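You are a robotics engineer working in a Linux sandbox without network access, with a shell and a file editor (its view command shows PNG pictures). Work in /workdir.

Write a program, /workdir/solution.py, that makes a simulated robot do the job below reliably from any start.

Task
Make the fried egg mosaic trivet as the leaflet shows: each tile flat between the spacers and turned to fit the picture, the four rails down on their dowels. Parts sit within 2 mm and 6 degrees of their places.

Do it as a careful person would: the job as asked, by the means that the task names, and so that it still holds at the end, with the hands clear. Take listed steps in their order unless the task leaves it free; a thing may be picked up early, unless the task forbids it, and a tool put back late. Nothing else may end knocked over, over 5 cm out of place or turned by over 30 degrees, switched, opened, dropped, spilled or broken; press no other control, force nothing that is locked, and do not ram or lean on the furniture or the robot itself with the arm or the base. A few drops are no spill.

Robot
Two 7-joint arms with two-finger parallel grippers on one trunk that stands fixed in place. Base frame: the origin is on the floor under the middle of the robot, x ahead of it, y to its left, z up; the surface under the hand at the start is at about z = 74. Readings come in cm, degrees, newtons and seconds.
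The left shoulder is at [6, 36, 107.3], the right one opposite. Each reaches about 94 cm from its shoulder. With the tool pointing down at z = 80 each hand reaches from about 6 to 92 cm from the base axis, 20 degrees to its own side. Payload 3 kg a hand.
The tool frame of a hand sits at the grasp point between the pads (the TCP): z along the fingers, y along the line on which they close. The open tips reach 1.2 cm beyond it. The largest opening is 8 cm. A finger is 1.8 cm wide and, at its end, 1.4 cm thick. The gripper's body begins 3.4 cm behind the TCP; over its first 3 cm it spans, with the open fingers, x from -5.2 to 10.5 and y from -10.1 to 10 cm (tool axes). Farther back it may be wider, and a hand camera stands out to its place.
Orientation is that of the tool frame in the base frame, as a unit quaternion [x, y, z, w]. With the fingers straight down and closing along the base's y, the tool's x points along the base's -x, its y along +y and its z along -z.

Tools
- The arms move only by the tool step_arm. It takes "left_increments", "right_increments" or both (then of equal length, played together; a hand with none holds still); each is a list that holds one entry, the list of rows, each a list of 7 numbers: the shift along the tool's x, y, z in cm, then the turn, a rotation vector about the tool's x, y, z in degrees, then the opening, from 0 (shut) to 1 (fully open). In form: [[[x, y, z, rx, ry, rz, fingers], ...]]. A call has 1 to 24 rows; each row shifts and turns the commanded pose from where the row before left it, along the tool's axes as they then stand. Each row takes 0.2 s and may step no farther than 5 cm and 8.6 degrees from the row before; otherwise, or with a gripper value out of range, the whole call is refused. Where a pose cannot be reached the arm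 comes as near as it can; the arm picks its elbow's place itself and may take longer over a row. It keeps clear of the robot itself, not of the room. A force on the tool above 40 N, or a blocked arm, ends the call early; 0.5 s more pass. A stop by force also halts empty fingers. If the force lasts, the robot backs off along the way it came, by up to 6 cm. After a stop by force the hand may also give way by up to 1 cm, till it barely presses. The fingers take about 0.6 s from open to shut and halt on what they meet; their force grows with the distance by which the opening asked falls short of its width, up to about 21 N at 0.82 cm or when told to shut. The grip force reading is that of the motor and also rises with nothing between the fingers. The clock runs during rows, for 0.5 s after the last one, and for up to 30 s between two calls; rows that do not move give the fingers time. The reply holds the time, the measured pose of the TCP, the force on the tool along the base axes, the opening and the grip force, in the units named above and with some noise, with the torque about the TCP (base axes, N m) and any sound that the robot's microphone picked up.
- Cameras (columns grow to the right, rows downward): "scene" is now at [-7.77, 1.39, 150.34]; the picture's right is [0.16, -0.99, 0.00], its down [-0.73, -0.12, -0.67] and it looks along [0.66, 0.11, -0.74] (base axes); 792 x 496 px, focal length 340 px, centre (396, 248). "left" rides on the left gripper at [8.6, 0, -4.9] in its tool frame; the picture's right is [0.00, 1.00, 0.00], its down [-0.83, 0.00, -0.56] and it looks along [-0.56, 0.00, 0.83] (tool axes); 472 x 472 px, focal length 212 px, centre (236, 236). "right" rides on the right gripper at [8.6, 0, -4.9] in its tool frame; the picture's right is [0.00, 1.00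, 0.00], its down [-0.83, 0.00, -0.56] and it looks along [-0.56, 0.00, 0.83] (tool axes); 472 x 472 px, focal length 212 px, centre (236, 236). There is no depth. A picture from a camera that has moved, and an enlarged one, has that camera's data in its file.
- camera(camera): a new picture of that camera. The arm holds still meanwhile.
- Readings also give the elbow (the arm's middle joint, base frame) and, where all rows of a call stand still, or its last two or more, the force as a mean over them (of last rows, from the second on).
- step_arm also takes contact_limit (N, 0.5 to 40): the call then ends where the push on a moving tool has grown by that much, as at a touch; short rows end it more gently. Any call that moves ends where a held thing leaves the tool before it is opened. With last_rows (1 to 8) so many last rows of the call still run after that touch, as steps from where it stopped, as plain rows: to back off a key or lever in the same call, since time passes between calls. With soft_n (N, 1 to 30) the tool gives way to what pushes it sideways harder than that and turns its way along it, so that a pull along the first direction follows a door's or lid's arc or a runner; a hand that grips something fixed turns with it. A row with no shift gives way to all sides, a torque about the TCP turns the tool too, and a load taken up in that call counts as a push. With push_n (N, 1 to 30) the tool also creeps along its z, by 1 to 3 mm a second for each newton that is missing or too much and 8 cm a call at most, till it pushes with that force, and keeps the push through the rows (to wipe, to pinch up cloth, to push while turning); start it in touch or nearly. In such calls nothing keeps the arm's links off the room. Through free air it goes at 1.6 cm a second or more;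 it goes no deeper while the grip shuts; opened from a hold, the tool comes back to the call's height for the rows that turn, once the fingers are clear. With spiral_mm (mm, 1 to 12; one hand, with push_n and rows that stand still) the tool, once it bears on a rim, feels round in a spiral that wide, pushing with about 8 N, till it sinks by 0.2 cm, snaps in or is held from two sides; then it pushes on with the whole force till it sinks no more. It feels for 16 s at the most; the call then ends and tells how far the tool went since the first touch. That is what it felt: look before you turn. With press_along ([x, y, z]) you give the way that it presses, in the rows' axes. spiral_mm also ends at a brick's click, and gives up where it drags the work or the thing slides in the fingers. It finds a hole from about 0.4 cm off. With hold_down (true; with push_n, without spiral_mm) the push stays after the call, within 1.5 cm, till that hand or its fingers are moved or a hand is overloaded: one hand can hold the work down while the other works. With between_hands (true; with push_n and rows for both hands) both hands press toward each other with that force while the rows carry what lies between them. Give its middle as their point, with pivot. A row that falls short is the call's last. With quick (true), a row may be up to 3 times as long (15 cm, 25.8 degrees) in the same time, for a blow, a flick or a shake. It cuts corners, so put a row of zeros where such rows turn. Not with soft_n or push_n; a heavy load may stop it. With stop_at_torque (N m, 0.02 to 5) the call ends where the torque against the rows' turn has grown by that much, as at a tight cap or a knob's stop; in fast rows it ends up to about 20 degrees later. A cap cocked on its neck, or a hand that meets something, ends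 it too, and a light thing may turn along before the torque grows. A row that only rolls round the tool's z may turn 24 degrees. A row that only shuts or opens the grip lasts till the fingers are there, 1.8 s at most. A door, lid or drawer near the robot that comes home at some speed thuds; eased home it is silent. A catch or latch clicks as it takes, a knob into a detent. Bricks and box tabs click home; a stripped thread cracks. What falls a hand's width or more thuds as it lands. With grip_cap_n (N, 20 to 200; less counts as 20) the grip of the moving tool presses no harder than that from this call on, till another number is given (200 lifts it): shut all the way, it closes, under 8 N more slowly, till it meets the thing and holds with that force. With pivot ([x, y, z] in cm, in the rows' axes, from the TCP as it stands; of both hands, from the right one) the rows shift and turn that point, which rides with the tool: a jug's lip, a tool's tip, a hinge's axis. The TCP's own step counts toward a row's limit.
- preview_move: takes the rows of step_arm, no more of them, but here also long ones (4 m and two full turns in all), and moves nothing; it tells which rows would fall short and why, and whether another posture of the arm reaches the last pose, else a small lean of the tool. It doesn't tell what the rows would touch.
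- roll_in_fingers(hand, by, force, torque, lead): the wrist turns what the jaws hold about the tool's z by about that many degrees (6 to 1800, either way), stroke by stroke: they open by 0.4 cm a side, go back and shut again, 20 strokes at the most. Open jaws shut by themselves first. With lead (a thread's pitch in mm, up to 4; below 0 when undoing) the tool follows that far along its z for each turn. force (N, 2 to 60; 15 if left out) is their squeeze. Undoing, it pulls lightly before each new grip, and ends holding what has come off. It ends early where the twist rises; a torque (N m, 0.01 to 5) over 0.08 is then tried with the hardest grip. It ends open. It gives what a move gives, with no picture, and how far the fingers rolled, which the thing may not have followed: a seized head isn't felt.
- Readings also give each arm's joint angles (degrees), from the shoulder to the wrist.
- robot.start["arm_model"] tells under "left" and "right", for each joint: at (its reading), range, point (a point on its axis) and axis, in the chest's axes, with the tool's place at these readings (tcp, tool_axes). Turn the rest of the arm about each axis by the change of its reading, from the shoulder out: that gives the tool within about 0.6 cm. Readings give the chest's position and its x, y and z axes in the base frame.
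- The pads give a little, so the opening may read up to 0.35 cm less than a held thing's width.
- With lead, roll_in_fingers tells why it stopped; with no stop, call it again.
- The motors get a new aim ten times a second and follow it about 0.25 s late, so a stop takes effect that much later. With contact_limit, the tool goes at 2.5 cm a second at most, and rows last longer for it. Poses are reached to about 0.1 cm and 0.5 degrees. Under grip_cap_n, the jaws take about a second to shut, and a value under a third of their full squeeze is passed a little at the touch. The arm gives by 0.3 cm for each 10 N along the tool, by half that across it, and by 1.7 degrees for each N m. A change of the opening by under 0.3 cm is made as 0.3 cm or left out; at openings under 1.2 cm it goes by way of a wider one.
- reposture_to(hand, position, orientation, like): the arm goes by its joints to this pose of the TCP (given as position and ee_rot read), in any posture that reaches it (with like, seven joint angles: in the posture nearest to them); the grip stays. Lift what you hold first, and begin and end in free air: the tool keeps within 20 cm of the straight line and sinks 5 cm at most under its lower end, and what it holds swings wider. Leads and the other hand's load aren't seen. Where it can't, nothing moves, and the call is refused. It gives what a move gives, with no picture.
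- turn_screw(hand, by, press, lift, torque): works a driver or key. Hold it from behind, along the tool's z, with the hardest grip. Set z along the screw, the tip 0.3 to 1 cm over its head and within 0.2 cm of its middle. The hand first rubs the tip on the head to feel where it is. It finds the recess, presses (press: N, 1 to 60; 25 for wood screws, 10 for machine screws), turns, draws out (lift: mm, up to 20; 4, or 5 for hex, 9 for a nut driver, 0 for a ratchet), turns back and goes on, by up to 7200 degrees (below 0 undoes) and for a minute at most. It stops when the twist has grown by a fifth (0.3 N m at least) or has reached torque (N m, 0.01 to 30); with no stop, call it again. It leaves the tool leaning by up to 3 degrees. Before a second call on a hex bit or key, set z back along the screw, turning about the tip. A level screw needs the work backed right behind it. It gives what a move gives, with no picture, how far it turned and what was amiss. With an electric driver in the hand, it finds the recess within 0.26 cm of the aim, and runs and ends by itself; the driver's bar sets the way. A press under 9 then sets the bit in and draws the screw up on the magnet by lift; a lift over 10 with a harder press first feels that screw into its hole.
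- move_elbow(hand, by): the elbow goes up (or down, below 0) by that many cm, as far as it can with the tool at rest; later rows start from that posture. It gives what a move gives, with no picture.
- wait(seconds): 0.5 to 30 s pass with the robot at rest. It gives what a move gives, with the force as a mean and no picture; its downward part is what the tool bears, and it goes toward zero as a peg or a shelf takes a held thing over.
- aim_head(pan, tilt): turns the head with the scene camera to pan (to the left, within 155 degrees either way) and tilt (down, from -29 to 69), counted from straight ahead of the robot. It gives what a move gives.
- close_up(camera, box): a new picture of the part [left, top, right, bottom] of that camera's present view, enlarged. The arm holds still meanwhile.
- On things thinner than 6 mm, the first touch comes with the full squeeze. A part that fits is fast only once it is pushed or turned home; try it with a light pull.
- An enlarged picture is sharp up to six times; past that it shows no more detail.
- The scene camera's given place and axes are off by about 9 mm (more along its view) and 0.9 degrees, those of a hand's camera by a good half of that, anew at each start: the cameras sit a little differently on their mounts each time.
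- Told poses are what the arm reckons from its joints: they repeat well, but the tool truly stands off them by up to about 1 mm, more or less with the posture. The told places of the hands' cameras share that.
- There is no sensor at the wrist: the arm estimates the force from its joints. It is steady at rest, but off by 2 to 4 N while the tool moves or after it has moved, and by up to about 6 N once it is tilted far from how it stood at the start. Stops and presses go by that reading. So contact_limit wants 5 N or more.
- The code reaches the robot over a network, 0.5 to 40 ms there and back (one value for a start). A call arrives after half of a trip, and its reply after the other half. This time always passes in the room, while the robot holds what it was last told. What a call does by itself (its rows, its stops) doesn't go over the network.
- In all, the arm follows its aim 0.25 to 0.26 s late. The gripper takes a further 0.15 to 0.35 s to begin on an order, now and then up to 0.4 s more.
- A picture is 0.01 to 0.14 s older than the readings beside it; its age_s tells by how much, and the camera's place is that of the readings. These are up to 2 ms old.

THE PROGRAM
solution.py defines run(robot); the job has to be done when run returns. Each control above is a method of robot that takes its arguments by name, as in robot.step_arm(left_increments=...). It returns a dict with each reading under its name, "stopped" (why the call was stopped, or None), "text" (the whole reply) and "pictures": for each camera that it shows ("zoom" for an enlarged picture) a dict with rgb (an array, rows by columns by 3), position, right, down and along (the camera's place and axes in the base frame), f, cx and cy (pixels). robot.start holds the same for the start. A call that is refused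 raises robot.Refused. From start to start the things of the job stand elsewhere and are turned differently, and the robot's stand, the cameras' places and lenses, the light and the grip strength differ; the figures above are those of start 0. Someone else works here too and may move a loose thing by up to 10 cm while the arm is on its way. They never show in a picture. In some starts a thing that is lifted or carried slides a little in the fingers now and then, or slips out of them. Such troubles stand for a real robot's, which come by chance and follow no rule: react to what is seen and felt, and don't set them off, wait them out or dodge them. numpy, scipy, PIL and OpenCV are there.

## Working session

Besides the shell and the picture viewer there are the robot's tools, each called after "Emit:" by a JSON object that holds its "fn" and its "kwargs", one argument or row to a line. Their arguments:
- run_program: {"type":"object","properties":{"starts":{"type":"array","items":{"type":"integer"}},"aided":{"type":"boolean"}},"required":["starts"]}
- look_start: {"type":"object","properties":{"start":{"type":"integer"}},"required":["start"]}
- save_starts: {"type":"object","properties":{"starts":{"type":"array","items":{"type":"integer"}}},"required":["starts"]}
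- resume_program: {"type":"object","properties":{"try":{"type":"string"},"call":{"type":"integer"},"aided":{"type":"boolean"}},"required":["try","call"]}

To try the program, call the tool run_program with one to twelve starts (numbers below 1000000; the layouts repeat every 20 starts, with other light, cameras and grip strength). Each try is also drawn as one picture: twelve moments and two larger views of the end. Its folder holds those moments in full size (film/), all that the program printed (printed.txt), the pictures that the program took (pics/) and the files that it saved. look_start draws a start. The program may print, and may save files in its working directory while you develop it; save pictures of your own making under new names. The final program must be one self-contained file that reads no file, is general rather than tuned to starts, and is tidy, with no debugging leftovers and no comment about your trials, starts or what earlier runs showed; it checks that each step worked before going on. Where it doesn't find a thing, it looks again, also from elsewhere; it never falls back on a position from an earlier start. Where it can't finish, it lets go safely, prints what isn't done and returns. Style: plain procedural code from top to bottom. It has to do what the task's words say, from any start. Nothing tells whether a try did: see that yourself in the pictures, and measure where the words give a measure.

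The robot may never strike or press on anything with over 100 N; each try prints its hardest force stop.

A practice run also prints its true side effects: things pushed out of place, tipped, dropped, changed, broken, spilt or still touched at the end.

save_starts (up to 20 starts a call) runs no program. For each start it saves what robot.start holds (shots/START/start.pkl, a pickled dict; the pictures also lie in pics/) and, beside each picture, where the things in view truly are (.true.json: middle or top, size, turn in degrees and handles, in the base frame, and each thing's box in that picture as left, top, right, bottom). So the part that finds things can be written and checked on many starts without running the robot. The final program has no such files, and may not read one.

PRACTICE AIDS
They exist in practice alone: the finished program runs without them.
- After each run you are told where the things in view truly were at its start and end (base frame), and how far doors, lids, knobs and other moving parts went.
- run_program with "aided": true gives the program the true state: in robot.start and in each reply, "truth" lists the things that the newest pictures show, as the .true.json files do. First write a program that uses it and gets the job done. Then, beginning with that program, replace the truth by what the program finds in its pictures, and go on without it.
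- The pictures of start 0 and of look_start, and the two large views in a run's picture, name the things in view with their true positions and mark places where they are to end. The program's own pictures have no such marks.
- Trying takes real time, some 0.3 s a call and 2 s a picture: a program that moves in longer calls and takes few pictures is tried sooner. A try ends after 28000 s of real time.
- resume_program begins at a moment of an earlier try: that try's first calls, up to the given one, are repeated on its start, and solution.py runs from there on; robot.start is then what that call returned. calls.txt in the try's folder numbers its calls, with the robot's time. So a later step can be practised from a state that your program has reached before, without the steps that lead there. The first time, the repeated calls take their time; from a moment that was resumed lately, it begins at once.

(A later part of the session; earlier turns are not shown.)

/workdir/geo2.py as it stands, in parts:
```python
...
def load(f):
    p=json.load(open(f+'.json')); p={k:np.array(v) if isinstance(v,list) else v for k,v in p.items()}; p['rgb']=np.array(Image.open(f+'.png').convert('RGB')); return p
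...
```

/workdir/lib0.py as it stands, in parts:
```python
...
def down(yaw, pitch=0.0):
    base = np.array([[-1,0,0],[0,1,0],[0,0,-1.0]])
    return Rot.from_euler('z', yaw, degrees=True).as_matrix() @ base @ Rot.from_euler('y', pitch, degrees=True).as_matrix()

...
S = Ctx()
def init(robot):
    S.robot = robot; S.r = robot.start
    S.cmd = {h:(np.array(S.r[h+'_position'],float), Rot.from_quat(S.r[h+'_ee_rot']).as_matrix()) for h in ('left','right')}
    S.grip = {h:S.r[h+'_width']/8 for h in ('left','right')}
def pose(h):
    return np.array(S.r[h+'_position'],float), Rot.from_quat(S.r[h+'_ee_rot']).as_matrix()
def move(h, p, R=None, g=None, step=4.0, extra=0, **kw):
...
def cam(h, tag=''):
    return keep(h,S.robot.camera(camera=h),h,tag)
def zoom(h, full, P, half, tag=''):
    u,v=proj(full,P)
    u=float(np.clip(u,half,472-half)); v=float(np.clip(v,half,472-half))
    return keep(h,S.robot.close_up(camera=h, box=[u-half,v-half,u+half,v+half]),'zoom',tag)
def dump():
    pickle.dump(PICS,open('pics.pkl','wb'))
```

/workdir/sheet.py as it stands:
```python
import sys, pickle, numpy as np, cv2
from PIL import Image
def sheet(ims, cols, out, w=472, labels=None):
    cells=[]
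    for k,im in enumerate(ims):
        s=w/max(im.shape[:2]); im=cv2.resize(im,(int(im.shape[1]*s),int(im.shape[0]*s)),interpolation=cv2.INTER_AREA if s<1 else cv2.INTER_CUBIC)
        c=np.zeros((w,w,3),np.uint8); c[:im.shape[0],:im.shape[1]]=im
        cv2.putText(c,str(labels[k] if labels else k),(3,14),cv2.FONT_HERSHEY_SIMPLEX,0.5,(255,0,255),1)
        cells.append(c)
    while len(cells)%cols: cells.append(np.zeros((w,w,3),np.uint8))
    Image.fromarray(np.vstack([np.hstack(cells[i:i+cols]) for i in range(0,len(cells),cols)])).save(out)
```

View /workdir/tmp/a.png

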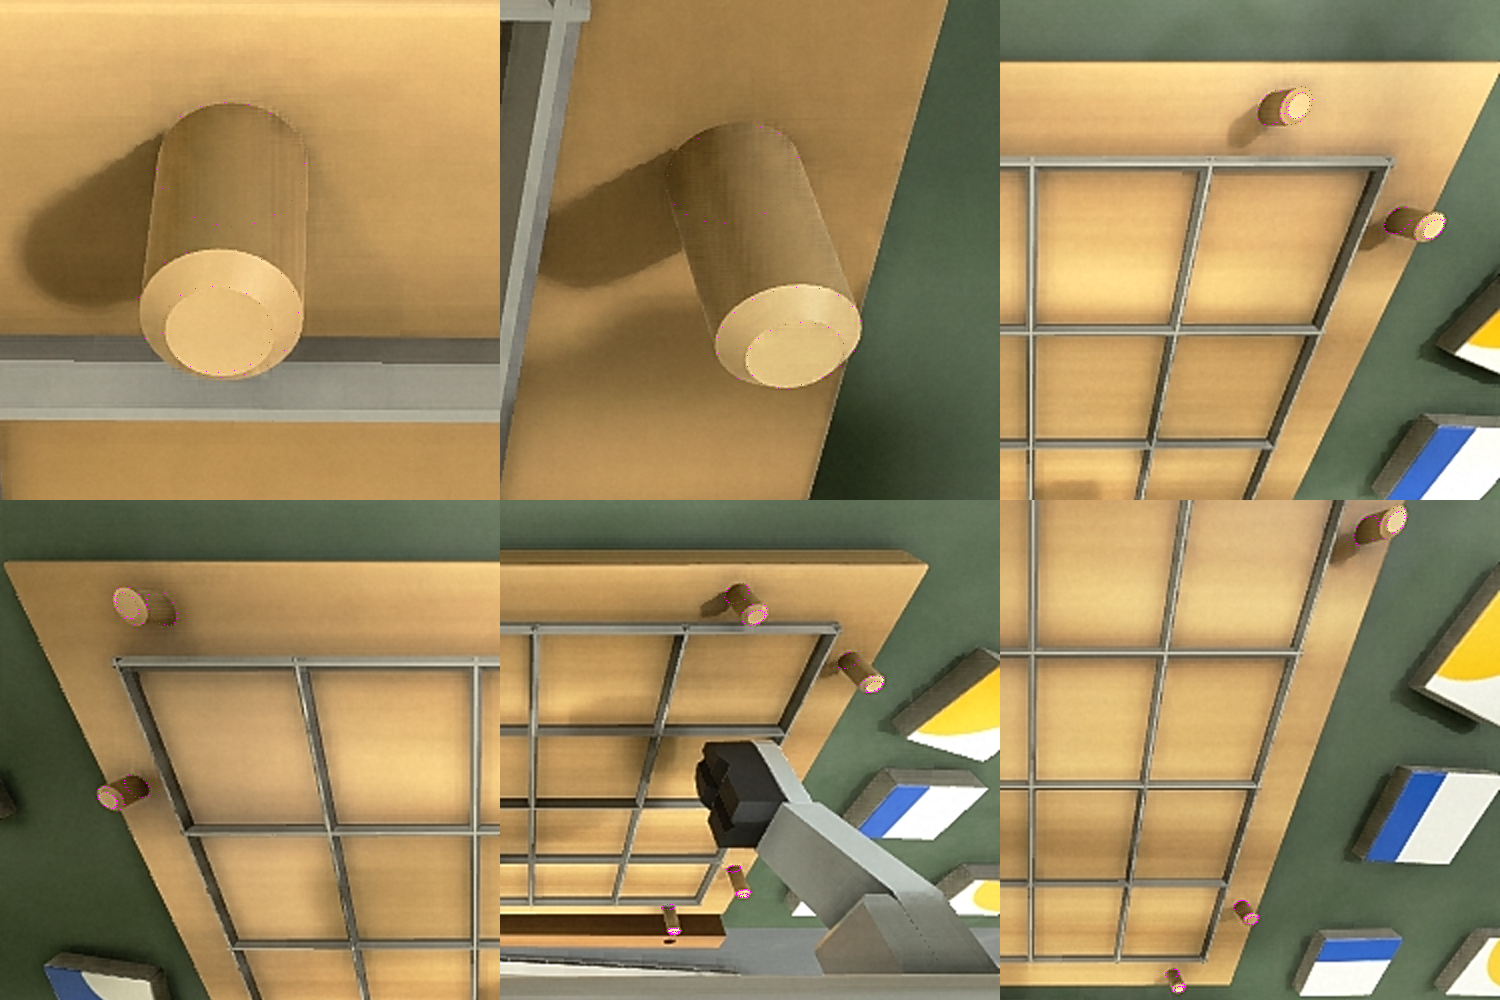

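```bash
cd /workdir; cat lib0.py > solution.py; cat >> solution.py <<'E'
def show(tag,h='left'):
    r=S.r; p,R=pose(h)
    print(tag,r['time_s'],r[h+'_position'],np.round(np.degrees(Rot.from_matrix(down(0).T@R).as_rotvec()),2),r[h+'_force'],r.get(h+'_mean force'),r[h+'_width'],r[h+'_grasp_force'],r['stopped'],[k for k in r if 'sound' in k or 'hear' in k])
def rows(h,rs,**kw):
    S.r=S.robot.step_arm(**{h+'_increments':[[list(map(float,x)) for x in rs]]},**kw)
def run(robot):
    init(robot)
    move('left',[48,30.5,84],down(0)); show('move')
    for i in range(3):
        S.r=robot.wait(seconds=0.5); show('wait')
    f=cam('left'); print(f['position'],f['along'])
    f=cam('left'); print(f['position'],f['along'])
    for i in range(3):
        rows('left',[[0,0,0,0,0,0,1]]); show('zero')
    for d in ([.03,0,0],[.03,0,0],[.03,0,0],[-.03,0,0],[-.03,0,0],[0,.03,0],[0,.03,0],[0,.03,0],[0,0,.03],[0,0,.03],[0,0,.03],[0,0,-.03],[0,0,-.03]):
        rows('left',[[*d,0,0,0,1]]); show(str(d))
    for i in range(3):
        rows('left',[[0,0,0,0,0,.2,1]]); show('rot')
    move('left',[48,30.5,76.6],down(0),g=0,extra=3); show('above mat')
    rows('left',[[0,0,.05,0,0,0,0]]*24,contact_limit=5); show('touch'); print(S.r['text'])
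    S.r=robot.wait(seconds=0.5); show('wait')
    f=cam('left','touch'); print(f['position'],f['along'])
    for i in range(6):
        rows('left',[[0,0,-.05,0,0,0,0],[0,0,0,0,0,0,0],[0,0,0,0,0,0,0]]); show('up')
    for i in range(8):
        rows('left',[[0,0,.05,0,0,0,0],[0,0,0,0,0,0,0],[0,0,0,0,0,0,0]]); show('down')
    move('left',[48,30.5,80],down(0),g=.6); show('up')
    for dep in (0.4,0.3,0.2,0.1):
        z=75.7+1.2-dep
        move('left',[44.3,26.4,79],down(-1),g=.58); show('over')
        move('left',[44.3,26.4,z],down(-1),step=1); show('at')
        rows('left',[[0,0,0,0,0,0,0]]); S.grip['left']=0; show('shut')
        move('left',[44.3,26.4,z+2],down(-1),step=1); show('lift')
        f=cam('left','held'); zoom('left',f,pose('left')[0]-[0,0,1],70,'held')
        move('left',[48,36,z+2],down(-60)); show('swing')
        move('left',[44.3,26.4,z+2],down(-1)); show('swing')
        zoom('left',f,pose('left')[0]-[0,0,1],70,'held')
        move('left',[44.3,26.4,z+.05],down(-1),step=1); show('put')
        rows('left',[[0,0,0,0,0,0,.58]]); S.grip['left']=.58; show('open')
        move('left',[44.3,26.4,79],down(-1),g=.58); show('over')
    dump()
E
```

```text
(no output)
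```

Emit:
{"fn": "run_program", "kwargs": {
  "starts": [2],
  "aided": true
}}

```text
start 2: the program ran to its end; ended at 90 s after 92 calls; force stops 0; side effects: none; picture: runs/004_start2/film.png
truly, at the start (base frame, cm): trivet base middle [57.7, 3.3, 75.9], turned -90.0 degrees; yolk tile middle [44.3, 26.4, 75.2], turned -91.0 degrees; edge tile middle [59.3, 18.8, 75.2], turned 177.0 degrees; edge tile middle [51.6, -12.2, 75.2], turned -94.0 degrees; corner tile middle [61.0, -10.8, 75.2], turned -103.0 degrees; frame rail middle [42.7, 3.4, 75.4], turned -90.0 degrees; yolk tile middle [51.8, 26.3, 75.2], turned -91.0 degrees; edge tile middle [66.6, -19.8, 75.2], turned -89.0 degrees; edge tile middle [59.3, 26.3, 75.2], turned 1.0 degrees; corner tile middle [59.1, -19.7, 75.2], turned 5.0 degrees; frame rail middle [70.6, 4.8, 75.4], turned -92.0 degrees; yolk tile middle [53.7, 18.4, 75.2], turned -20.0 degrees; edge tile middle [44.1, -19.6, 75.2], turned 177.0 degrees; edge tile middle [45.4, -12.5, 75.2], turned -156.0 degrees; corner tile middle [51.6, -19.7, 75.2], turned -2.0 degrees; frame rail middle [55.9, 34.8, 75.4], turned 0.0 degrees
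truly, at the end (base frame, cm): trivet base middle [57.7, 3.3, 75.9], turned -90.0 degrees; yolk tile middle [44.4, 26.5, 75.2], turned -91.0 degrees; edge tile middle [59.3, 18.8, 75.2], turned 177.0 degrees; edge tile middle [51.6, -12.2, 75.2], turned -94.0 degrees; corner tile middle [61.0, -10.8, 75.2], turned -103.0 degrees; frame rail middle [42.7, 3.4, 75.4], turned -90.0 degrees; yolk tile middle [51.8, 26.3, 75.2], turned -91.0 degrees; edge tile middle [66.6, -19.8, 75.2], turned -89.0 degrees; edge tile middle [59.3, 26.3, 75.2], turned 1.0 degrees; corner tile middle [59.1, -19.7, 75.2], turned 5.0 degrees; frame rail middle [70.6, 4.8, 75.4], turned -92.0 degrees; yolk tile middle [53.7, 18.4, 75.2], turned -20.0 degrees; edge tile middle [44.1, -19.6, 75.2], turned 177.0 degrees; edge tile middle [45.4, -12.5, 75.2], turned -156.0 degrees; corner tile middle [51.6, -19.7, 75.2], turned -2.0 degrees; frame rail middle [55.9, 35.0, 75.4], turned -2.0 degrees
 79.03] [0.   0.   1.03] [0.3, -1.0, -1.7] None 4.59 0.0 None []
at 55.9 [44.26, 26.32, 76.57] [0.   0.11 0.46] [0.8, -1.7, -1.3] None 4.59 0.1 None []
shut 57.5 [44.25, 26.36, 76.57] [0.   0.23 0.46] [0.7, -2.0, -1.4] [0.7, -1.84, -1.33] 3.49 28.0 None []
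lift 58.7 [44.36, 26.4, 78.58] [0.   0.23 1.03] [-0.2, -0.2, -4.1] None 3.49 28.0 None []
swing 61.0 [47.93, 36.02, 78.58] [-0.24 -0.24 59.9 ] [0.3, 0.5, -2.6] None 3.49 27.9 None []
swing 63.1 [44.31, 26.42, 78.63] [ 0.11 -0.11  1.49] [0.2, 1.8, -2.8] None 3.49 27.6 None []
put 64.1 [44.3, 26.39, 76.68] [0.11 0.   1.03] [0.8, 0.7, -1.8] None 3.49 28.1 None []
open 65.1 [44.3, 26.39, 76.67] [0.11 0.   1.03] [0.7, 0.8, -1.6] [0.77, 0.76, -1.65] 4.59 0.0 None []
over 65.8 [44.21, 26.4, 78.97] [ 0.11 -0.11  1.03] [0.9, -0.2, -2.0] None 4.59 0.0 None []
over 66.5 [44.37, 26.4, 78.99] [0.11 0.   1.03] [0.4, -0.5, -1.6] None 4.59 0.2 None []
at 67.7 [44.3, 26.45, 76.69] [-0.46  0.11  0.92] [0.5, -0.4, -0.2] None 4.59 0.0 None []
shut 69.3 [44.3, 26.45, 76.69] [-0.46  0.11  0.92] [0.6, -0.6, -0.2] [0.62, -0.53, -0.23] 3.49 28.0 None []
lift 70.4 [44.3, 26.34, 78.74] [0.   0.11 0.92] [-0.1, 0.8, -2.1] None 3.49 27.4 None []
swing 72.7 [47.98, 35.98, 78.67] [ 0.12  0.   59.75] [0.6, 0.7, 0.5] None 3.49 28.0 None []
swing 74.8 [44.28, 26.54, 78.72] [ 0.11 -0.11  1.49] [0.5, 0.0, -1.1] None 3.49 28.5 None []
put 75.8 [44.28, 26.32, 76.75] [ 0.11 -0.11  1.03] [0.7, -1.9, 0.3] None 3.49 27.8 None []
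open 76.7 [44.3, 26.32, 76.74] [ 0.11 -0.11  1.03] [1.1, -1.7, 0.3] [1.04, -1.75, 0.15] 4.69 0.0 None []
over 77.4 [44.28, 26.42, 79.04] [-0.34  0.11  0.46] [-0.6, 0.4, -1.5] None 4.69 0.1 None []
over 78.2 [44.31, 26.37, 78.93] [0.23 0.11 1.03] [-0.4, 0.9, -0.9] None 4.69 0.1 None []
at 79.3 [44.33, 26.4, 76.85] [0.23 0.11 1.03] [-0.4, -0.7, -0.6] None 4.69 0.1 None []
shut 81.0 [44.32, 26.41, 76.84] [0.23 0.   1.26] [0.5, -0.5, 0.0] [0.29, -0.62, -0.18] 3.49 27.6 None []
lift 81.9 [44.3, 26.36, 78.71] [-0.34  0.    0.69] [0.8, 0.6, -2.0] None 3.49 27.9 None []
swing 84.2 [48.05, 36.01, 78.9] [-0.12 -0.24 60.  ] [0.3, -0.9, -2.6] None 3.49 28.3 None []
swing 86.4 [44.2, 26.41, 78.78] [0.23 0.23 1.38] [0.1, 0.9, -2.8] None 3.49 27.6 None []
put 87.7 [44.33, 26.4, 76.95] [-0.34  0.23  0.92] [0.4, 0.4, -2.3] None 3.49 28.0 None []
open 88.8 [44.34, 26.44, 76.94] [-0.34  0.23  0.92] [0.2, 0.6, -1.9] [0.25, 0.48, -2.01] 4.69 0.0 None []
over 89.6 [44.28, 26.4, 78.95] [ 0.23 -0.34  0.92] [0.3, 0.6, -1.5] None 4.69 0.1 None []
```

```bash
cd /workdir; d=$(ls -d runs/* | tail -1); grep -v '^right\|^chest\|^head' $d/printed.txt; python3 -c "
from sheet import *
P=pickle.load(open('$d/pics.pkl','rb'))
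sheet([p['rgb'] for p in P[2:] if p['f']>300 or p['tag']=='touch'],3,'tmp/a.png')
"
```

```text
move 1.5 [47.98, 30.44, 84.02] [ 0.   -0.11  0.11] [-0.3, -0.8, 0.3] None 8.0 0.0 None []
wait 2.6 [47.98, 30.46, 83.99] [ 0.   -0.11  0.11] [-0.5, -0.6, -0.6] [-0.5, -0.61, -0.57] 8.0 0.0 None []
wait 3.6 [47.98, 30.46, 83.99] [0.   0.   0.11] [-0.5, -0.6, -0.5] [-0.51, -0.61, -0.57] 8.0 0.0 None []
wait 4.7 [47.98, 30.46, 83.99] [0.   0.   0.11] [-0.5, -0.6, -0.6] [-0.52, -0.63, -0.56] 8.0 0.0 None []
[39.38 30.51 88.93] [ 5.635e-01  4.000e-04 -8.262e-01]
[39.38 30.51 88.93] [ 5.635e-01  4.000e-04 -8.262e-01]
zero 5.5 [47.98, 30.46, 83.99] [0.   0.   0.11] [-0.5, -0.6, -0.6] [-0.52, -0.62, -0.56] 8.0 0.1 None []
zero 6.2 [47.98, 30.46, 83.99] [0.   0.   0.11] [-0.6, -0.6, -0.5] [-0.56, -0.61, -0.57] 8.0 0.1 None []
zero 6.9 [47.98, 30.46, 83.99] [0.   0.   0.11] [-0.6, -0.6, -0.6] [-0.55, -0.6, -0.57] 8.0 0.0 None []
[0.03, 0, 0] 7.7 [47.98, 30.46, 83.99] [0.   0.   0.11] [-0.6, -0.6, -0.6] None 8.0 0.2 None []
[0.03, 0, 0] 8.4 [47.98, 30.46, 83.99] [0.   0.   0.11] [-0.6, -0.7, -0.6] None 8.0 0.1 None []
[0.03, 0, 0] 9.2 [47.98, 30.46, 83.99] [0.   0.   0.11] [-0.6, -0.7, -0.5] None 8.0 0.1 None []
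[-0.03, 0, 0] 9.9 [47.98, 30.46, 83.99] [0.   0.   0.11] [-0.6, -0.6, -0.6] None 8.0 0.1 None []
[-0.03, 0, 0] 10.6 [47.98, 30.46, 83.99] [0.   0.   0.11] [-0.6, -0.7, -0.5] None 8.0 0.0 None []
[0, 0.03, 0] 11.4 [47.98, 30.46, 83.99] [0.   0.   0.11] [-0.6, -0.7, -0.5] None 8.0 0.0 None []
[0, 0.03, 0] 12.1 [47.98, 30.59, 83.98] [0.   0.   0.11] [-0.9, -0.7, -0.6] None 8.0 0.1 None []
[0, 0.03, 0] 12.8 [47.99, 30.58, 83.98] [0.   0.   0.11] [-0.8, -0.8, -0.7] None 8.0 0.2 None []
[0, 0, 0.03] 13.6 [47.99, 30.58, 83.98] [0.   0.   0.11] [-0.9, -0.8, -0.6] None 8.0 0.0 None []
[0, 0, 0.03] 14.3 [47.99, 30.58, 83.98] [0.   0.   0.11] [-0.9, -0.7, -0.6] None 8.0 0.1 None []
[0, 0, 0.03] 15.0 [47.98, 30.57, 83.88] [0.   0.   0.11] [-0.6, -0.4, -0.7] None 8.0 0.0 None []
[0, 0, -0.03] 15.8 [47.98, 30.57, 83.89] [0.   0.   0.11] [-0.7, -0.4, -0.6] None 8.0 0.1 None []
[0, 0, -0.03] 16.5 [47.99, 30.54, 84.0] [ 0.   -0.11  0.11] [-0.3, -0.4, -1.1] None 8.0 0.0 None []
rot 17.2 [47.99, 30.55, 83.99] [0.   0.   0.11] [-0.3, -0.3, -1.1] None 8.0 0.1 None []
rot 18.0 [47.99, 30.54, 83.99] [0.   0.   0.11] [-0.3, -0.4, -1.1] None 8.0 0.0 None []
rot 18.7 [47.99, 30.55, 83.99] [0.   0.   0.57] [-0.5, -0.4, -1.4] None 8.0 0.2 None []
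above mat 20.2 [47.96, 30.53, 76.57] [-0.11 -0.23  0.11] [1.2, -0.3, -0.8] [1.43, -0.43, -0.79] 0.0 16.3 None []
touch 23.8 [47.97, 30.52, 76.08] [-0.11 -0.23  0.11] [1.2, -0.3, -0.8] None 0.0 16.8 stopped in row 15 (left hand): the force on the tool changed by as much as was asked; the commanded pose now lies on the row's line, as far along as the tool got []
time_s: 23.8
left_position: [47.97, 30.52, 76.08]
left_ee_rot: [0.001, 1.0, 0.001, 0.002]
left_force: [1.2, -0.3, -0.8]
left_moment: [-0.03, 0.12, -0.02]
left_width: 0.0
left_grasp_force: 16.8
left_joint angles: [5.3, 22.1, 1.3, 149.2, -3.9, 8.5, 10.3]
left_elbow: [25.38, 33.99, 133.49]
left joints allow a turn about the tool's z of: [270.0, -160.0]
stopped in row 15 (left hand): the force on the tool changed by as much as was asked; the commanded pose now lies on the row's line, as far along as the tool got
wait 24.9 [47.98, 30.52, 76.08] [-0.11 -0.23  0.11] [1.1, -0.3, -0.8] [1.01, -0.31, -0.59] 0.0 16.3 None []
[39.35 30.59 81.01] [ 0.5656  0.0014 -0.8247]
up 26.0 [47.98, 30.52, 76.08] [-0.11 -0.23  0.11] [1.1, -0.3, -0.8] [1.05, -0.29, -0.75] 0.0 16.8 None []
up 27.2 [47.97, 30.52, 76.16] [-0.11 -0.23  0.11] [0.8, -0.2, -1.2] [0.83, -0.17, -1.16] 0.0 16.7 None []
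up 28.3 [47.97, 30.52, 76.16] [-0.11 -0.23  0.11] [0.8, -0.2, -1.1] [0.83, -0.17, -1.14] 0.0 17.0 None []
up 29.4 [47.98, 30.53, 76.28] [-0.11 -0.23  0.11] [0.7, -0.1, -1.6] [0.62, -0.09, -1.52] 0.0 16.7 None []
up 30.6 [47.97, 30.53, 76.28] [-0.11 -0.23  0.11] [0.6, -0.1, -1.6] [0.62, -0.07, -1.53] 0.0 16.8 None []
up 31.7 [47.96, 30.53, 76.37] [-0.11 -0.23  0.11] [0.9, -0.4, -1.6] [0.87, -0.39, -1.64] 0.0 16.5 None []
down 32.9 [47.96, 30.53, 76.37] [-0.11 -0.23  0.11] [0.9, -0.4, -1.7] [0.88, -0.36, -1.64] 0.0 16.5 None []
down 34.0 [47.95, 30.54, 76.28] [-0.11 -0.23  0.11] [1.2, -0.4, -1.6] [1.21, -0.42, -1.58] 0.0 16.3 None []
down 35.1 [47.95, 30.54, 76.28] [-0.11 -0.23  0.11] [1.3, -0.4, -1.6] [1.2, -0.4, -1.59] 0.0 16.5 None []
down 36.3 [47.99, 30.52, 76.17] [-0.11 -0.23  0.11] [1.4, -0.6, -1.3] [1.39, -0.61, -1.39] 0.0 16.2 None []
down 37.4 [47.99, 30.52, 76.17] [-0.11 -0.23  0.11] [1.5, -0.5, -1.3] [1.41, -0.6, -1.37] 0.0 16.6 None []
down 38.5 [47.97, 30.53, 76.07] [-0.11 -0.23  0.11] [1.7, -0.9, -1.2] [1.59, -0.85, -0.93] 0.0 16.1 None []
down 39.7 [47.97, 30.53, 76.07] [-0.11 -0.23  0.11] [1.7, -0.9, -1.2] [1.68, -0.91, -1.05] 0.0 17.1 None []
down 41.0 [47.95, 30.52, 76.06] [ 0.   -0.11  0.11] [-2.3, -0.5, 10.5] [0.95, -0.78, 1.93] 0.0 16.4 None []
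up 42.2 [48.05, 30.52, 79.91] [0.   0.23 0.11] [1.5, -0.7, -2.3] None 4.81 0.1 None []
over 43.1 [44.28, 26.4, 78.97] [-0.11 -0.23  0.92] [1.0, -0.1, -1.5] None 4.81 0.0 None []
at 44.3 [44.3, 26.35, 76.54] [ 0.   -0.11  1.03] [0.1, 0.1, 0.3] None 4.81 0.1 None []
shut 45.9 [44.29, 26.34, 76.55] [ 0.   -0.11  1.03] [0.0, 0.1, 0.3] [-0.02, 0.12, 0.34] 3.49 27.8 None []
lift 46.8 [44.37, 26.45, 78.43] [0.   0.34 1.03] [0.9, -0.5, -2.2] None 3.49 28.0 None []
swing 49.0 [48.0, 35.98, 78.52] [ 0.   -0.12 59.59] [-0.7, -0.2, 0.1] None 3.49 28.0 None []
swing 51.2 [44.19, 26.44, 78.5] [ 0.   -0.23  1.49] [-1.5, 2.0, -2.5] None 3.49 27.9 None []
put 52.2 [44.33, 26.4, 76.58] [ 0.   -0.11  1.03] [0.3, 0.5, -1.0] None 3.49 28.7 None []
open 53.3 [44.31, 26.41, 76.54] [0.   0.   1.03] [0.4, 0.7, -0.9] [0.27, 0.67, -0.82] 4.59 0.1 None []
over 54.0 [44.29, 26.47, 79.06] [0.   0.   1.03] [0.7, -1.4, -1.9] None 4.59 0.1 None []
over 54.8 [44.32, 26.35, 79.03] [0.   0.   1.03] [0.3, -1.0, -1.7] None 4.59 0.0 None []
at 55.9 [44.26, 26.32, 76.57] [0.   0.11 0.46] [0.8, -1.7, -1.3] None 4.59 0.1 None []
shut 57.5 [44.25, 26.36, 76.57] [0.   0.23 0.46] [0.7, -2.0, -1.4] [0.7, -1.84, -1.33] 3.49 28.0 None []
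lift 58.7 [44.36, 26.4, 78.58] [0.   0.23 1.03] [-0.2, -0.2, -4.1] None 3.49 28.0 None []
swing 61.0 [47.93, 36.02, 78.58] [-0.24 -0.24 59.9 ] [0.3, 0.5, -2.6] None 3.49 27.9 None []
swing 63.1 [44.31, 26.42, 78.63] [ 0.11 -0.11  1.49] [0.2, 1.8, -2.8] None 3.49 27.6 None []
put 64.1 [44.3, 26.39, 76.68] [0.11 0.   1.03] [0.8, 0.7, -1.8] None 3.49 28.1 None []
open 65.1 [44.3, 26.39, 76.67] [0.11 0.   1.03] [0.7, 0.8, -1.6] [0.77, 0.76, -1.65] 4.59 0.0 None []
over 65.8 [44.21, 26.4, 78.97] [ 0.11 -0.11  1.03] [0.9, -0.2, -2.0] None 4.59 0.0 None []
over 66.5 [44.37, 26.4, 78.99] [0.11 0.   1.03] [0.4, -0.5, -1.6] None 4.59 0.2 None []
at 67.7 [44.3, 26.45, 76.69] [-0.46  0.11  0.92] [0.5, -0.4, -0.2] None 4.59 0.0 None []
shut 69.3 [44.3, 26.45, 76.69] [-0.46  0.11  0.92] [0.6, -0.6, -0.2] [0.62, -0.53, -0.23] 3.49 28.0 None []
lift 70.4 [44.3, 26.34, 78.74] [0.   0.11 0.92] [-0.1, 0.8, -2.1] None 3.49 27.4 None []
swing 72.7 [47.98, 35.98, 78.67] [ 0.12  0.   59.75] [0.6, 0.7, 0.5] None 3.49 28.0 None []
swing 74.8 [44.28, 26.54, 78.72] [ 0.11 -0.11  1.49] [0.5, 0.0, -1.1] None 3.49 28.5 None []
put 75.8 [44.28, 26.32, 76.75] [ 0.11 -0.11  1.03] [0.7, -1.9, 0.3] None 3.49 27.8 None []
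open 76.7 [44.3, 26.32, 76.74] [ 0.11 -0.11  1.03] [1.1, -1.7, 0.3] [1.04, -1.75, 0.15] 4.69 0.0 None []
over 77.4 [44.28, 26.42, 79.04] [-0.34  0.11  0.46] [-0.6, 0.4, -1.5] None 4.69 0.1 None []
over 78.2 [44.31, 26.37, 78.93] [0.23 0.11 1.03] [-0.4, 0.9, -0.9] None 4.69 0.1 None []
at 79.3 [44.33, 26.4, 76.85] [0.23 0.11 1.03] [-0.4, -0.7, -0.6] None 4.69 0.1 None []
shut 81.0 [44.32, 26.41, 76.84] [0.23 0.   1.26] [0.5, -0.5, 0.0] [0.29, -0.62, -0.18] 3.49 27.6 None []
lift 81.9 [44.3, 26.36, 78.71] [-0.34  0.    0.69] [0.8, 0.6, -2.0] None 3.49 27.9 None []
swing 84.2 [48.05, 36.01, 78.9] [-0.12 -0.24 60.  ] [0.3, -0.9, -2.6] None 3.49 28.3 None []
swing 86.4 [44.2, 26.41, 78.78] [0.23 0.23 1.38] [0.1, 0.9, -2.8] None 3.49 27.6 None []
put 87.7 [44.33, 26.4, 76.95] [-0.34  0.23  0.92] [0.4, 0.4, -2.3] None 3.49 28.0 None []
open 88.8 [44.34, 26.44, 76.94] [-0.34  0.23  0.92] [0.2, 0.6, -1.9] [0.25, 0.48, -2.01] 4.69 0.0 None []
over 89.6 [44.28, 26.4, 78.95] [ 0.23 -0.34  0.92] [0.3, 0.6, -1.5] None 4.69 0.1 None []
```

View /workdir/tmp/a.png

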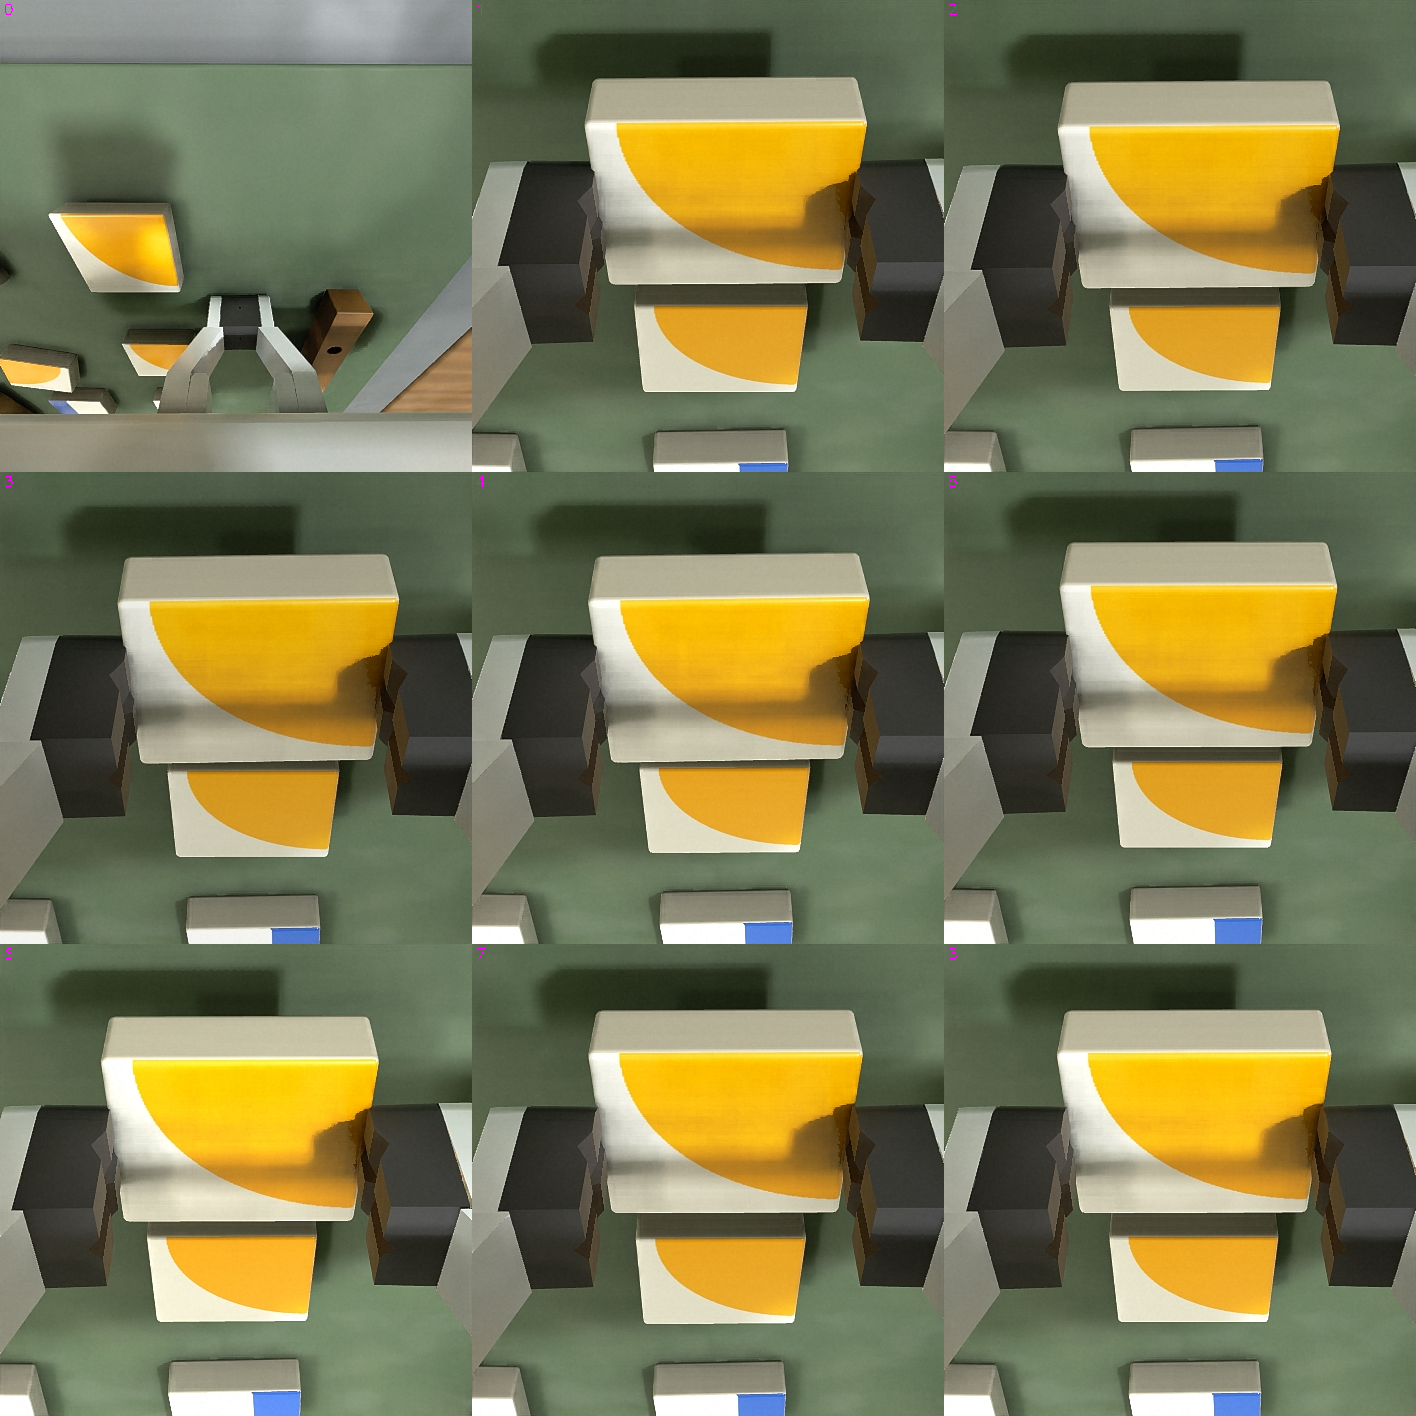

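```bash
cd /workdir
cat lib0.py > solution.py; cat >> solution.py <<'E'
def go(h,p,R=None,g=None,step=4.0,extra=0,**kw):
    p0,R0=S.cmd[h]
    if R is None: R=R0
    if g is None: g=S.grip[h]
    S.grip[h]=g; p=np.array(p,float)
    rv = Rot.from_matrix(R0.T@R).as_rotvec()
    n = int(max(1,np.ceil(np.linalg.norm(p-p0)/step),np.ceil(np.degrees(np.linalg.norm(rv))/8)))
    rows=[]; Rc=R0
    for i in range(n):
        rows.append([*map(float,Rc.T@(p-p0)/n), *map(float,np.degrees(rv/n)), float(g)])
        Rc = Rc@Rot.from_rotvec(rv/n).as_matrix()
    rows += [[0,0,0,0,0,0,float(g)]]*extra
    for k in range(0,len(rows),24):
        S.r = S.robot.step_arm(**{h+'_increments':[rows[k:k+24]]}, **kw)
        if S.r['stopped']: print('stopped', S.r['stopped']); break
    S.cmd[h]=(p,R)
    q,Q=pose(h)
    print(h,'step',step,'extra',extra,'err',np.round(q-p,2),np.round(np.degrees(Rot.from_matrix(Q@R.T).as_rotvec()),2))
def run(robot):
    init(robot)
    t=[t for t in robot.start['truth'] if t['name']=='trivet base'][0]
    B=np.array(t['centre']); B[2]=76
    for h,s in (('left',1),('right',-1)):
        go(h,B+(-4,18*s,24),down(0),extra=1); cam(h,'survey')
        sh=np.array([6,36*s,76]); d=(B-sh); dist=np.linalg.norm(d); d/=dist
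        az=np.degrees(np.arctan2(d[1],d[0]))
        c=B-d*max(0,dist-72)
        for yaw,z in ((az+45*s,18),(az,14),(az-45*s,18)):
            go(h,c+(0,0,z),down(yaw),extra=1); cam(h,'cal')
        if abs(B[0]-57.7)<.05 and abs(B[1]-3.3)<.05 and h=='left':
            rng=np.random.default_rng(0)
            for step,extra in ((4,0),(4,2),(.5,0),(.5,2),(.25,0),(.25,2),(.15,2)):
                for k in range(3):
                    q=B+rng.uniform(-5,5,3)*[1,1,0]+[0,0,6]
                    go(h,q,down(rng.uniform(-60,30)))
                    go(h,q-[0,0,1],step=step,extra=extra)
            for rows in ([[-40,0,0,0,0,0,1]],[[-5,0,0,0,0,0,1],[0,0,0,0,0,170,1]],[[-5,0,0,0,0,0,1],[0,0,0,0,0,-170,1]]):
                r=robot.preview_move(left_increments=[rows]); print({k:v for k,v in r.items() if k!='pictures'})
        go(h,B+(-12,42*s,26),down(0))
    dump()
E
```

```text
(no output)
```

Emit:
{"fn": "run_program", "kwargs": {
  "starts": [2],
  "aided": true
}}

```text
start 2: the program ran to its end; ended at 79 s after 63 calls; force stops 0; side effects: none; picture: runs/005_start2/film.png
truly, at the start (base frame, cm): trivet base middle [57.7, 3.3, 75.9], turned -90.0 degrees; yolk tile middle [44.3, 26.4, 75.2], turned -91.0 degrees; edge tile middle [59.3, 18.8, 75.2], turned 177.0 degrees; edge tile middle [51.6, -12.2, 75.2], turned -94.0 degrees; corner tile middle [61.0, -10.8, 75.2], turned -103.0 degrees; frame rail middle [42.7, 3.4, 75.4], turned -90.0 degrees; yolk tile middle [51.8, 26.3, 75.2], turned -91.0 degrees; edge tile middle [66.6, -19.8, 75.2], turned -89.0 degrees; edge tile middle [59.3, 26.3, 75.2], turned 1.0 degrees; corner tile middle [59.1, -19.7, 75.2], turned 5.0 degrees; frame rail middle [70.6, 4.8, 75.4], turned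 -92.0 degrees; yolk tile middle [53.7, 18.4, 75.2], turned -20.0 degrees; edge tile middle [44.1, -19.6, 75.2], turned 177.0 degrees; edge tile middle [45.4, -12.5, 75.2], turned -156.0 degrees; corner tile middle [51.6, -19.7, 75.2], turned -2.0 degrees; frame rail middle [55.9, 34.8, 75.4], turned 0.0 degrees
truly, at the end (base frame, cm): trivet base middle [57.7, 3.3, 75.9], turned -90.0 degrees; yolk tile middle [44.3, 26.4, 75.2], turned -91.0 degrees; edge tile middle [59.3, 18.8, 75.2], turned 177.0 degrees; edge tile middle [51.6, -12.2, 75.2], turned -94.0 degrees; corner tile middle [61.0, -10.8, 75.2], turned -103.0 degrees; frame rail middle [42.7, 3.4, 75.4], turned -90.0 degrees; yolk tile middle [51.8, 26.3, 75.2], turned -91.0 degrees; edge tile middle [66.6, -19.8, 75.2], turned -89.0 degrees; edge tile middle [59.3, 26.3, 75.2], turned 1.0 degrees; corner tile middle [59.1, -19.7, 75.2], turned 5.0 degrees; frame rail middle [70.6, 4.8, 75.4], turned -92.0 degrees; yolk tile middle [53.7, 18.4, 75.2], turned -20.0 degrees; edge tile middle [44.1, -19.6, 75.2], turned 177.0 degrees; edge tile middle [45.4, -12.5, 75.2], turned -156.0 degrees; corner tile middle [51.6, -19.7, 75.2], turned -2.0 degrees; frame rail middle [55.9, 34.8, 75.4], turned 0.0 degrees
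vet base', 'centre': [57.7, 3.3, 75.9], 'size': [19.6, 19.6, 2.3], 'yaw': -90.0, 'tilt': 0, 'foot_top_z': [74.8, 77.1]}, {'name': 'yolk tile', 'centre': [44.3, 26.4, 75.2], 'size': [3.6, 3.6, 0.9], 'yaw': -91.0, 'tilt': 0, 'foot_top_z': [74.8, 75.7]}, {'name': 'edge tile', 'centre': [59.3, 18.8, 75.2], 'size': [3.6, 3.6, 0.9], 'yaw': 177.0, 'tilt': 0, 'foot_top_z': [74.8, 75.7]}, {'name': 'edge tile', 'centre': [51.6, -12.2, 75.2], 'size': [3.6, 3.6, 0.9], 'yaw': -94.0, 'tilt': 0, 'foot_top_z': [74.8, 75.7]}, {'name': 'corner tile', 'centre': [61.0, -10.8, 75.2], 'size': [3.6, 3.6, 0.9], 'yaw': -103.0, 'tilt': 0, 'foot_top_z': [74.8, 75.7]}, {'name': 'frame rail', 'centre': [42.7, 3.4, 75.4], 'size': [17.9, 1.5, 1.3], 'yaw': -90.0, 'tilt': 0, 'foot_top_z': [74.8, 76.1]}, {'name': 'yolk tile', 'centre': [51.8, 26.3, 75.2], 'size': [3.6, 3.6, 0.9], 'yaw': -91.0, 'tilt': 0, 'foot_top_z': [74.8, 75.7]}, {'name': 'edge tile', 'centre': [66.6, -19.8, 75.2], 'size': [3.6, 3.6, 0.9], 'yaw': -89.0, 'tilt': 0, 'foot_top_z': [74.8, 75.7]}, {'name': 'edge tile', 'centre': [59.3, 26.3, 75.2], 'size': [3.6, 3.6, 0.9], 'yaw': 1.0, 'tilt': 0, 'foot_top_z': [74.8, 75.7]}, {'name': 'corner tile', 'centre': [59.1, -19.7, 75.2], 'size': [3.6, 3.6, 0.9], 'yaw': 5.0, 'tilt': 0, 'foot_top_z': [74.8, 75.7]}, {'name': 'frame rail', 'centre': [70.6, 4.8, 75.4], 'size': [17.9, 1.5, 1.3], 'yaw': -92.0, 'tilt': 0, 'foot_top_z': [74.8, 76.1]}, {'name': 'yolk tile', 'centre': [53.7, 18.4, 75.2], 'size': [3.6, 3.6, 0.9], 'yaw': -20.0, 'tilt': 0, 'foot_top_z': [74.8, 75.7]}, {'name': 'edge tile', 'centre': [44.1, -19.6, 75.2], 'size': [3.6, 3.6, 0.9], 'yaw': 177.0, 'tilt': 0, 'foot_top_z': [74.8, 75.7]}, {'name': 'edge tile', 'centre': [45.4, -12.5, 75.2], 'size': [3.6, 3.6, 0.9], 'yaw': -156.0, 'tilt':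 0, 'foot_top_z': [74.8, 75.7]}, {'name': 'corner tile', 'centre': [51.6, -19.7, 75.2], 'size': [3.6, 3.6, 0.9], 'yaw': -2.0, 'tilt': 0, 'foot_top_z': [74.8, 75.7]}, {'name': 'frame rail', 'centre': [55.9, 34.8, 75.4], 'size': [17.9, 1.5, 1.3], 'yaw': 0.0, 'tilt': 0, 'foot_top_z': [74.8, 76.1]}]}
left step 4.0 extra 0 err [ 0.   -0.08 -0.02] [-0.11  0.    0.  ]
right step 4.0 extra 1 err [-0.05  0.03 -0.01] [ 0.   -0.11  0.  ]
right step 4.0 extra 1 err [ 0.02  0.06 -0.02] [-0.24 -0.1  -0.04]
right step 4.0 extra 1 err [-0.05 -0.06 -0.08] [ 0.11  0.04 -0.04]
right step 4.0 extra 1 err [-0.01  0.02 -0.02] [ 0.23 -0.26  0.06]
right step 4.0 extra 0 err [-0.02 -0.02  0.02] [ 0.34  0.   -0.11]
```

```bash
cd /workdir; d=$(ls -d runs/* | tail -1); head -c 5200 $d/printed.txt
```

```text
left step 4.0 extra 1 err [ 0.01 -0.02 -0.06] [ 0.11  0.   -0.11]
left step 4.0 extra 1 err [-0.05 -0.05 -0.11] [-0.14  0.22 -0.06]
left step 4.0 extra 1 err [-0.01  0.03  0.01] [ 0.05 -0.25  0.15]
left step 4.0 extra 1 err [0.05 0.01 0.  ] [-0.16 -0.02 -0.1 ]
left step 4.0 extra 0 err [ 0.04  0.03 -0.02] [0.27 0.24 0.1 ]
left step 4 extra 0 err [0.04 0.03 0.  ] [ 0.21  0.14 -0.05]
left step 4.0 extra 0 err [-0.    0.06  0.  ] [-0.11 -0.12  0.3 ]
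left step 4 extra 0 err [ 0.03  0.01 -0.04] [ 0.01 -0.11  0.19]
left step 4.0 extra 0 err [ 0.01 -0.   -0.05] [ 0.21  0.14 -0.35]
left step 4 extra 0 err [0.03 0.03 0.01] [ 0.11  0.2  -0.15]
left step 4.0 extra 0 err [-0.01  0.   -0.02] [ 0.19  0.17 -0.01]
left step 4 extra 2 err [-0.01  0.02 -0.04] [ 0.    0.   -0.22]
left step 4.0 extra 0 err [ 0.06  0.13 -0.02] [-0.16 -0.2  -0.19]
left step 4 extra 2 err [-0.03  0.05 -0.06] [-0.16 -0.2  -0.3 ]
left step 4.0 extra 0 err [-0.   -0.   -0.04] [-0.11  0.   -0.08]
left step 4 extra 2 err [ 0.03 -0.   -0.08] [-0.12 -0.11  0.03]
left step 4.0 extra 0 err [ 0.04  0.06 -0.12] [-0.03  0.11 -0.04]
left step 0.5 extra 0 err [ 0.01  0.03 -0.07] [ 0.    0.   -0.26]
left step 4.0 extra 0 err [ 0.03  0.02 -0.06] [0.02 0.11 0.04]
left step 0.5 extra 0 err [ 0.04  0.01 -0.1 ] [ 0.11 -0.02  0.04]
left step 4.0 extra 0 err [ 0.02  0.03 -0.03] [-0.02 -0.47  0.03]
left step 0.5 extra 0 err [ 0.03  0.05 -0.13] [ 0.08 -0.14  0.03]
left step 4.0 extra 0 err [ 0.02  0.01 -0.07] [ 0.08 -0.14  0.03]
left step 0.5 extra 2 err [ 0.03  0.03 -0.05] [ 0.08 -0.14  0.03]
left step 4.0 extra 0 err [-0.01  0.05 -0.04] [ 0.08 -0.14  0.15]
left step 0.5 extra 2 err [-0.02  0.03 -0.05] [-0.06 -0.22  0.15]
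left step 4.0 extra 0 err [-0.01  0.11 -0.06] [ 0.22 -0.35  0.36]
left step 0.5 extra 2 err [ 0.05  0.03 -0.03] [ 0.34 -0.24  0.01]
left step 4.0 extra 0 err [ 0.01  0.   -0.1 ] [-0.01 -0.36  0.03]
left step 0.25 extra 0 err [ 0.03  0.   -0.07] [-0.08 -0.22  0.28]
left step 4.0 extra 0 err [ 0.04 -0.02 -0.17] [0.29 0.38 0.32]
left step 0.25 extra 0 err [ 0.05  0.01 -0.05] [0.05 0.11 0.32]
left step 4.0 extra 0 err [ 0.06 -0.   -0.11] [-0.21 -0.15  0.04]
left step 0.25 extra 0 err [ 0.03  0.05 -0.08] [-0.1   0.05  0.14]
left step 4.0 extra 0 err [ 0.02  0.03 -0.04] [-0.21  0.24  0.32]
left step 0.25 extra 2 err [ 0.06  0.02 -0.08] [-0.22  0.13 -0.03]
left step 4.0 extra 0 err [ 0.    0.01 -0.07] [-0.31 -0.19 -0.08]
left step 0.25 extra 2 err [ 0.05  0.02 -0.08] [-0.22 -0.05 -0.3 ]
left step 4.0 extra 0 err [ 0.14  0.06 -0.02] [-0.11 -0.02  0.1 ]
left step 0.25 extra 2 err [ 0.06  0.03 -0.08] [-0.25  0.07  0.1 ]
left step 4.0 extra 0 err [ 0.08  0.05 -0.07] [ 0.02  0.11 -0.17]
left step 0.15 extra 2 err [ 0.05  0.01 -0.02] [ 0.02  0.11 -0.06]
left step 4.0 extra 0 err [-0.    0.03 -0.02] [0.02 0.11 0.07]
left step 0.15 extra 2 err [ 0.07  0.02 -0.02] [0.02 0.11 0.07]
left step 4.0 extra 0 err [ 0.06  0.03 -0.07] [0.  0.  0.3]
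left step 0.15 extra 2 err [ 0.1  -0.   -0.01] [-0.11 -0.01  0.06]
{'stopped': None, 'text': 'left hand would fall short: row 1 (row 1: the arm is stretched; short by 18.7 cm and 0.0 degrees; no clear posture reaches the last pose from here)', 'left hand would fall short': 'row 1 (row 1: the arm is stretched; short by 18.7 cm and 0.0 degrees; no clear posture reaches the last pose from here)', 'truth': [{'name': 'trivet base', 'centre': [57.7, 3.3, 75.9], 'size': [19.6, 19.6, 2.3], 'yaw': -90.0, 'tilt': 0, 'foot_top_z': [74.8, 77.1]}, {'name': 'yolk tile', 'centre': [44.3, 26.4, 75.2], 'size': [3.6, 3.6, 0.9], 'yaw': -91.0, 'tilt': 0, 'foot_top_z': [74.8, 75.7]}, {'name': 'edge tile', 'centre': [59.3, 18.8, 75.2], 'size': [3.6, 3.6, 0.9], 'yaw': 177.0, 'tilt': 0, 'foot_top_z': [74.8, 75.7]}, {'name': 'edge tile', 'centre': [51.6, -12.2, 75.2], 'size': [3.6, 3.6, 0.9], 'yaw': -94.0, 'tilt': 0, 'foot_top_z': [74.8, 75.7]}, {'name': 'corner tile', 'centre': [61.0, -10.8, 75.2], 'size': [3.6, 3.6, 0.9], 'yaw': -103.0, 'tilt': 0, 'foot_top_z': [74.8, 75.7]}, {'name': 'frame rail', 'centre': [42.7, 3.4, 75.4], 'size': [17.9, 1.5, 1.3], 'yaw': -90.0, 'tilt': 0, 'foot_top_z': [74.8, 76.1]}, {'name': 'yolk tile', 'centre': [51.8, 26.3, 75.2], 'size': [3.6, 3.6, 0.9], 'yaw': -91.0, 'tilt': 0, 'foot_top_z': [74.8, 75.7]}, {'name': 'edge tile', 'centre': [66.6, -19.8, 75.2], 'size': [3.6, 3.6, 0.9], 'yaw': -89.0, 'tilt': 0, 'foot_top_z': [74.8, 75.7]}, {'name': 'edge tile', 'centre': [59.3, 26.3, 75.2], 'size': [3.6, 3.6, 0.9], 'yaw': 1.0, 'tilt': 0, 'foot_top_z': [74.8, 75.7]}, {'name': 'corner tile', 'centre': [59.1, -19.7, 75.2], 'size': [3.6, 3.6, 0.9], 'yaw': 5.0, 'tilt': 0, 'foot_top_z': [74.8, 75.7]}, {'name': 'frame rail', 'centre': [70.6, 4.8, 75.4], 'size': [17.9, 1.5, 1.3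], 'yaw': -92.0, 'tilt': 0, 'foot_top_z': [74.8, 76.1]}, {'name': 'yolk tile', 'centre': [53.7, 18.4, 75.2], 'size': [3.6, 3.6, 0.9], 'yaw': -20.0, 'tilt': 0, 'foot_top_z': [74.8, 75.7]}, {'name': 'edge tile', 'centre': [44.1, -19.6, 75.2], 'size': [3.6, 3.6, 0.9], 'yaw': 177.0, 'tilt': 0, 'foot_top_z': [74.8, 75.7]}, {'name': 'edge tile', 'centre': [45.4, -12.5, 75.2], 'size': [3.6, 3.6, 0.9], 'yaw': -156.0, 'tilt': 0, 'foot_top_z': [74.8, 75.7]}, {'name': 'cor
```

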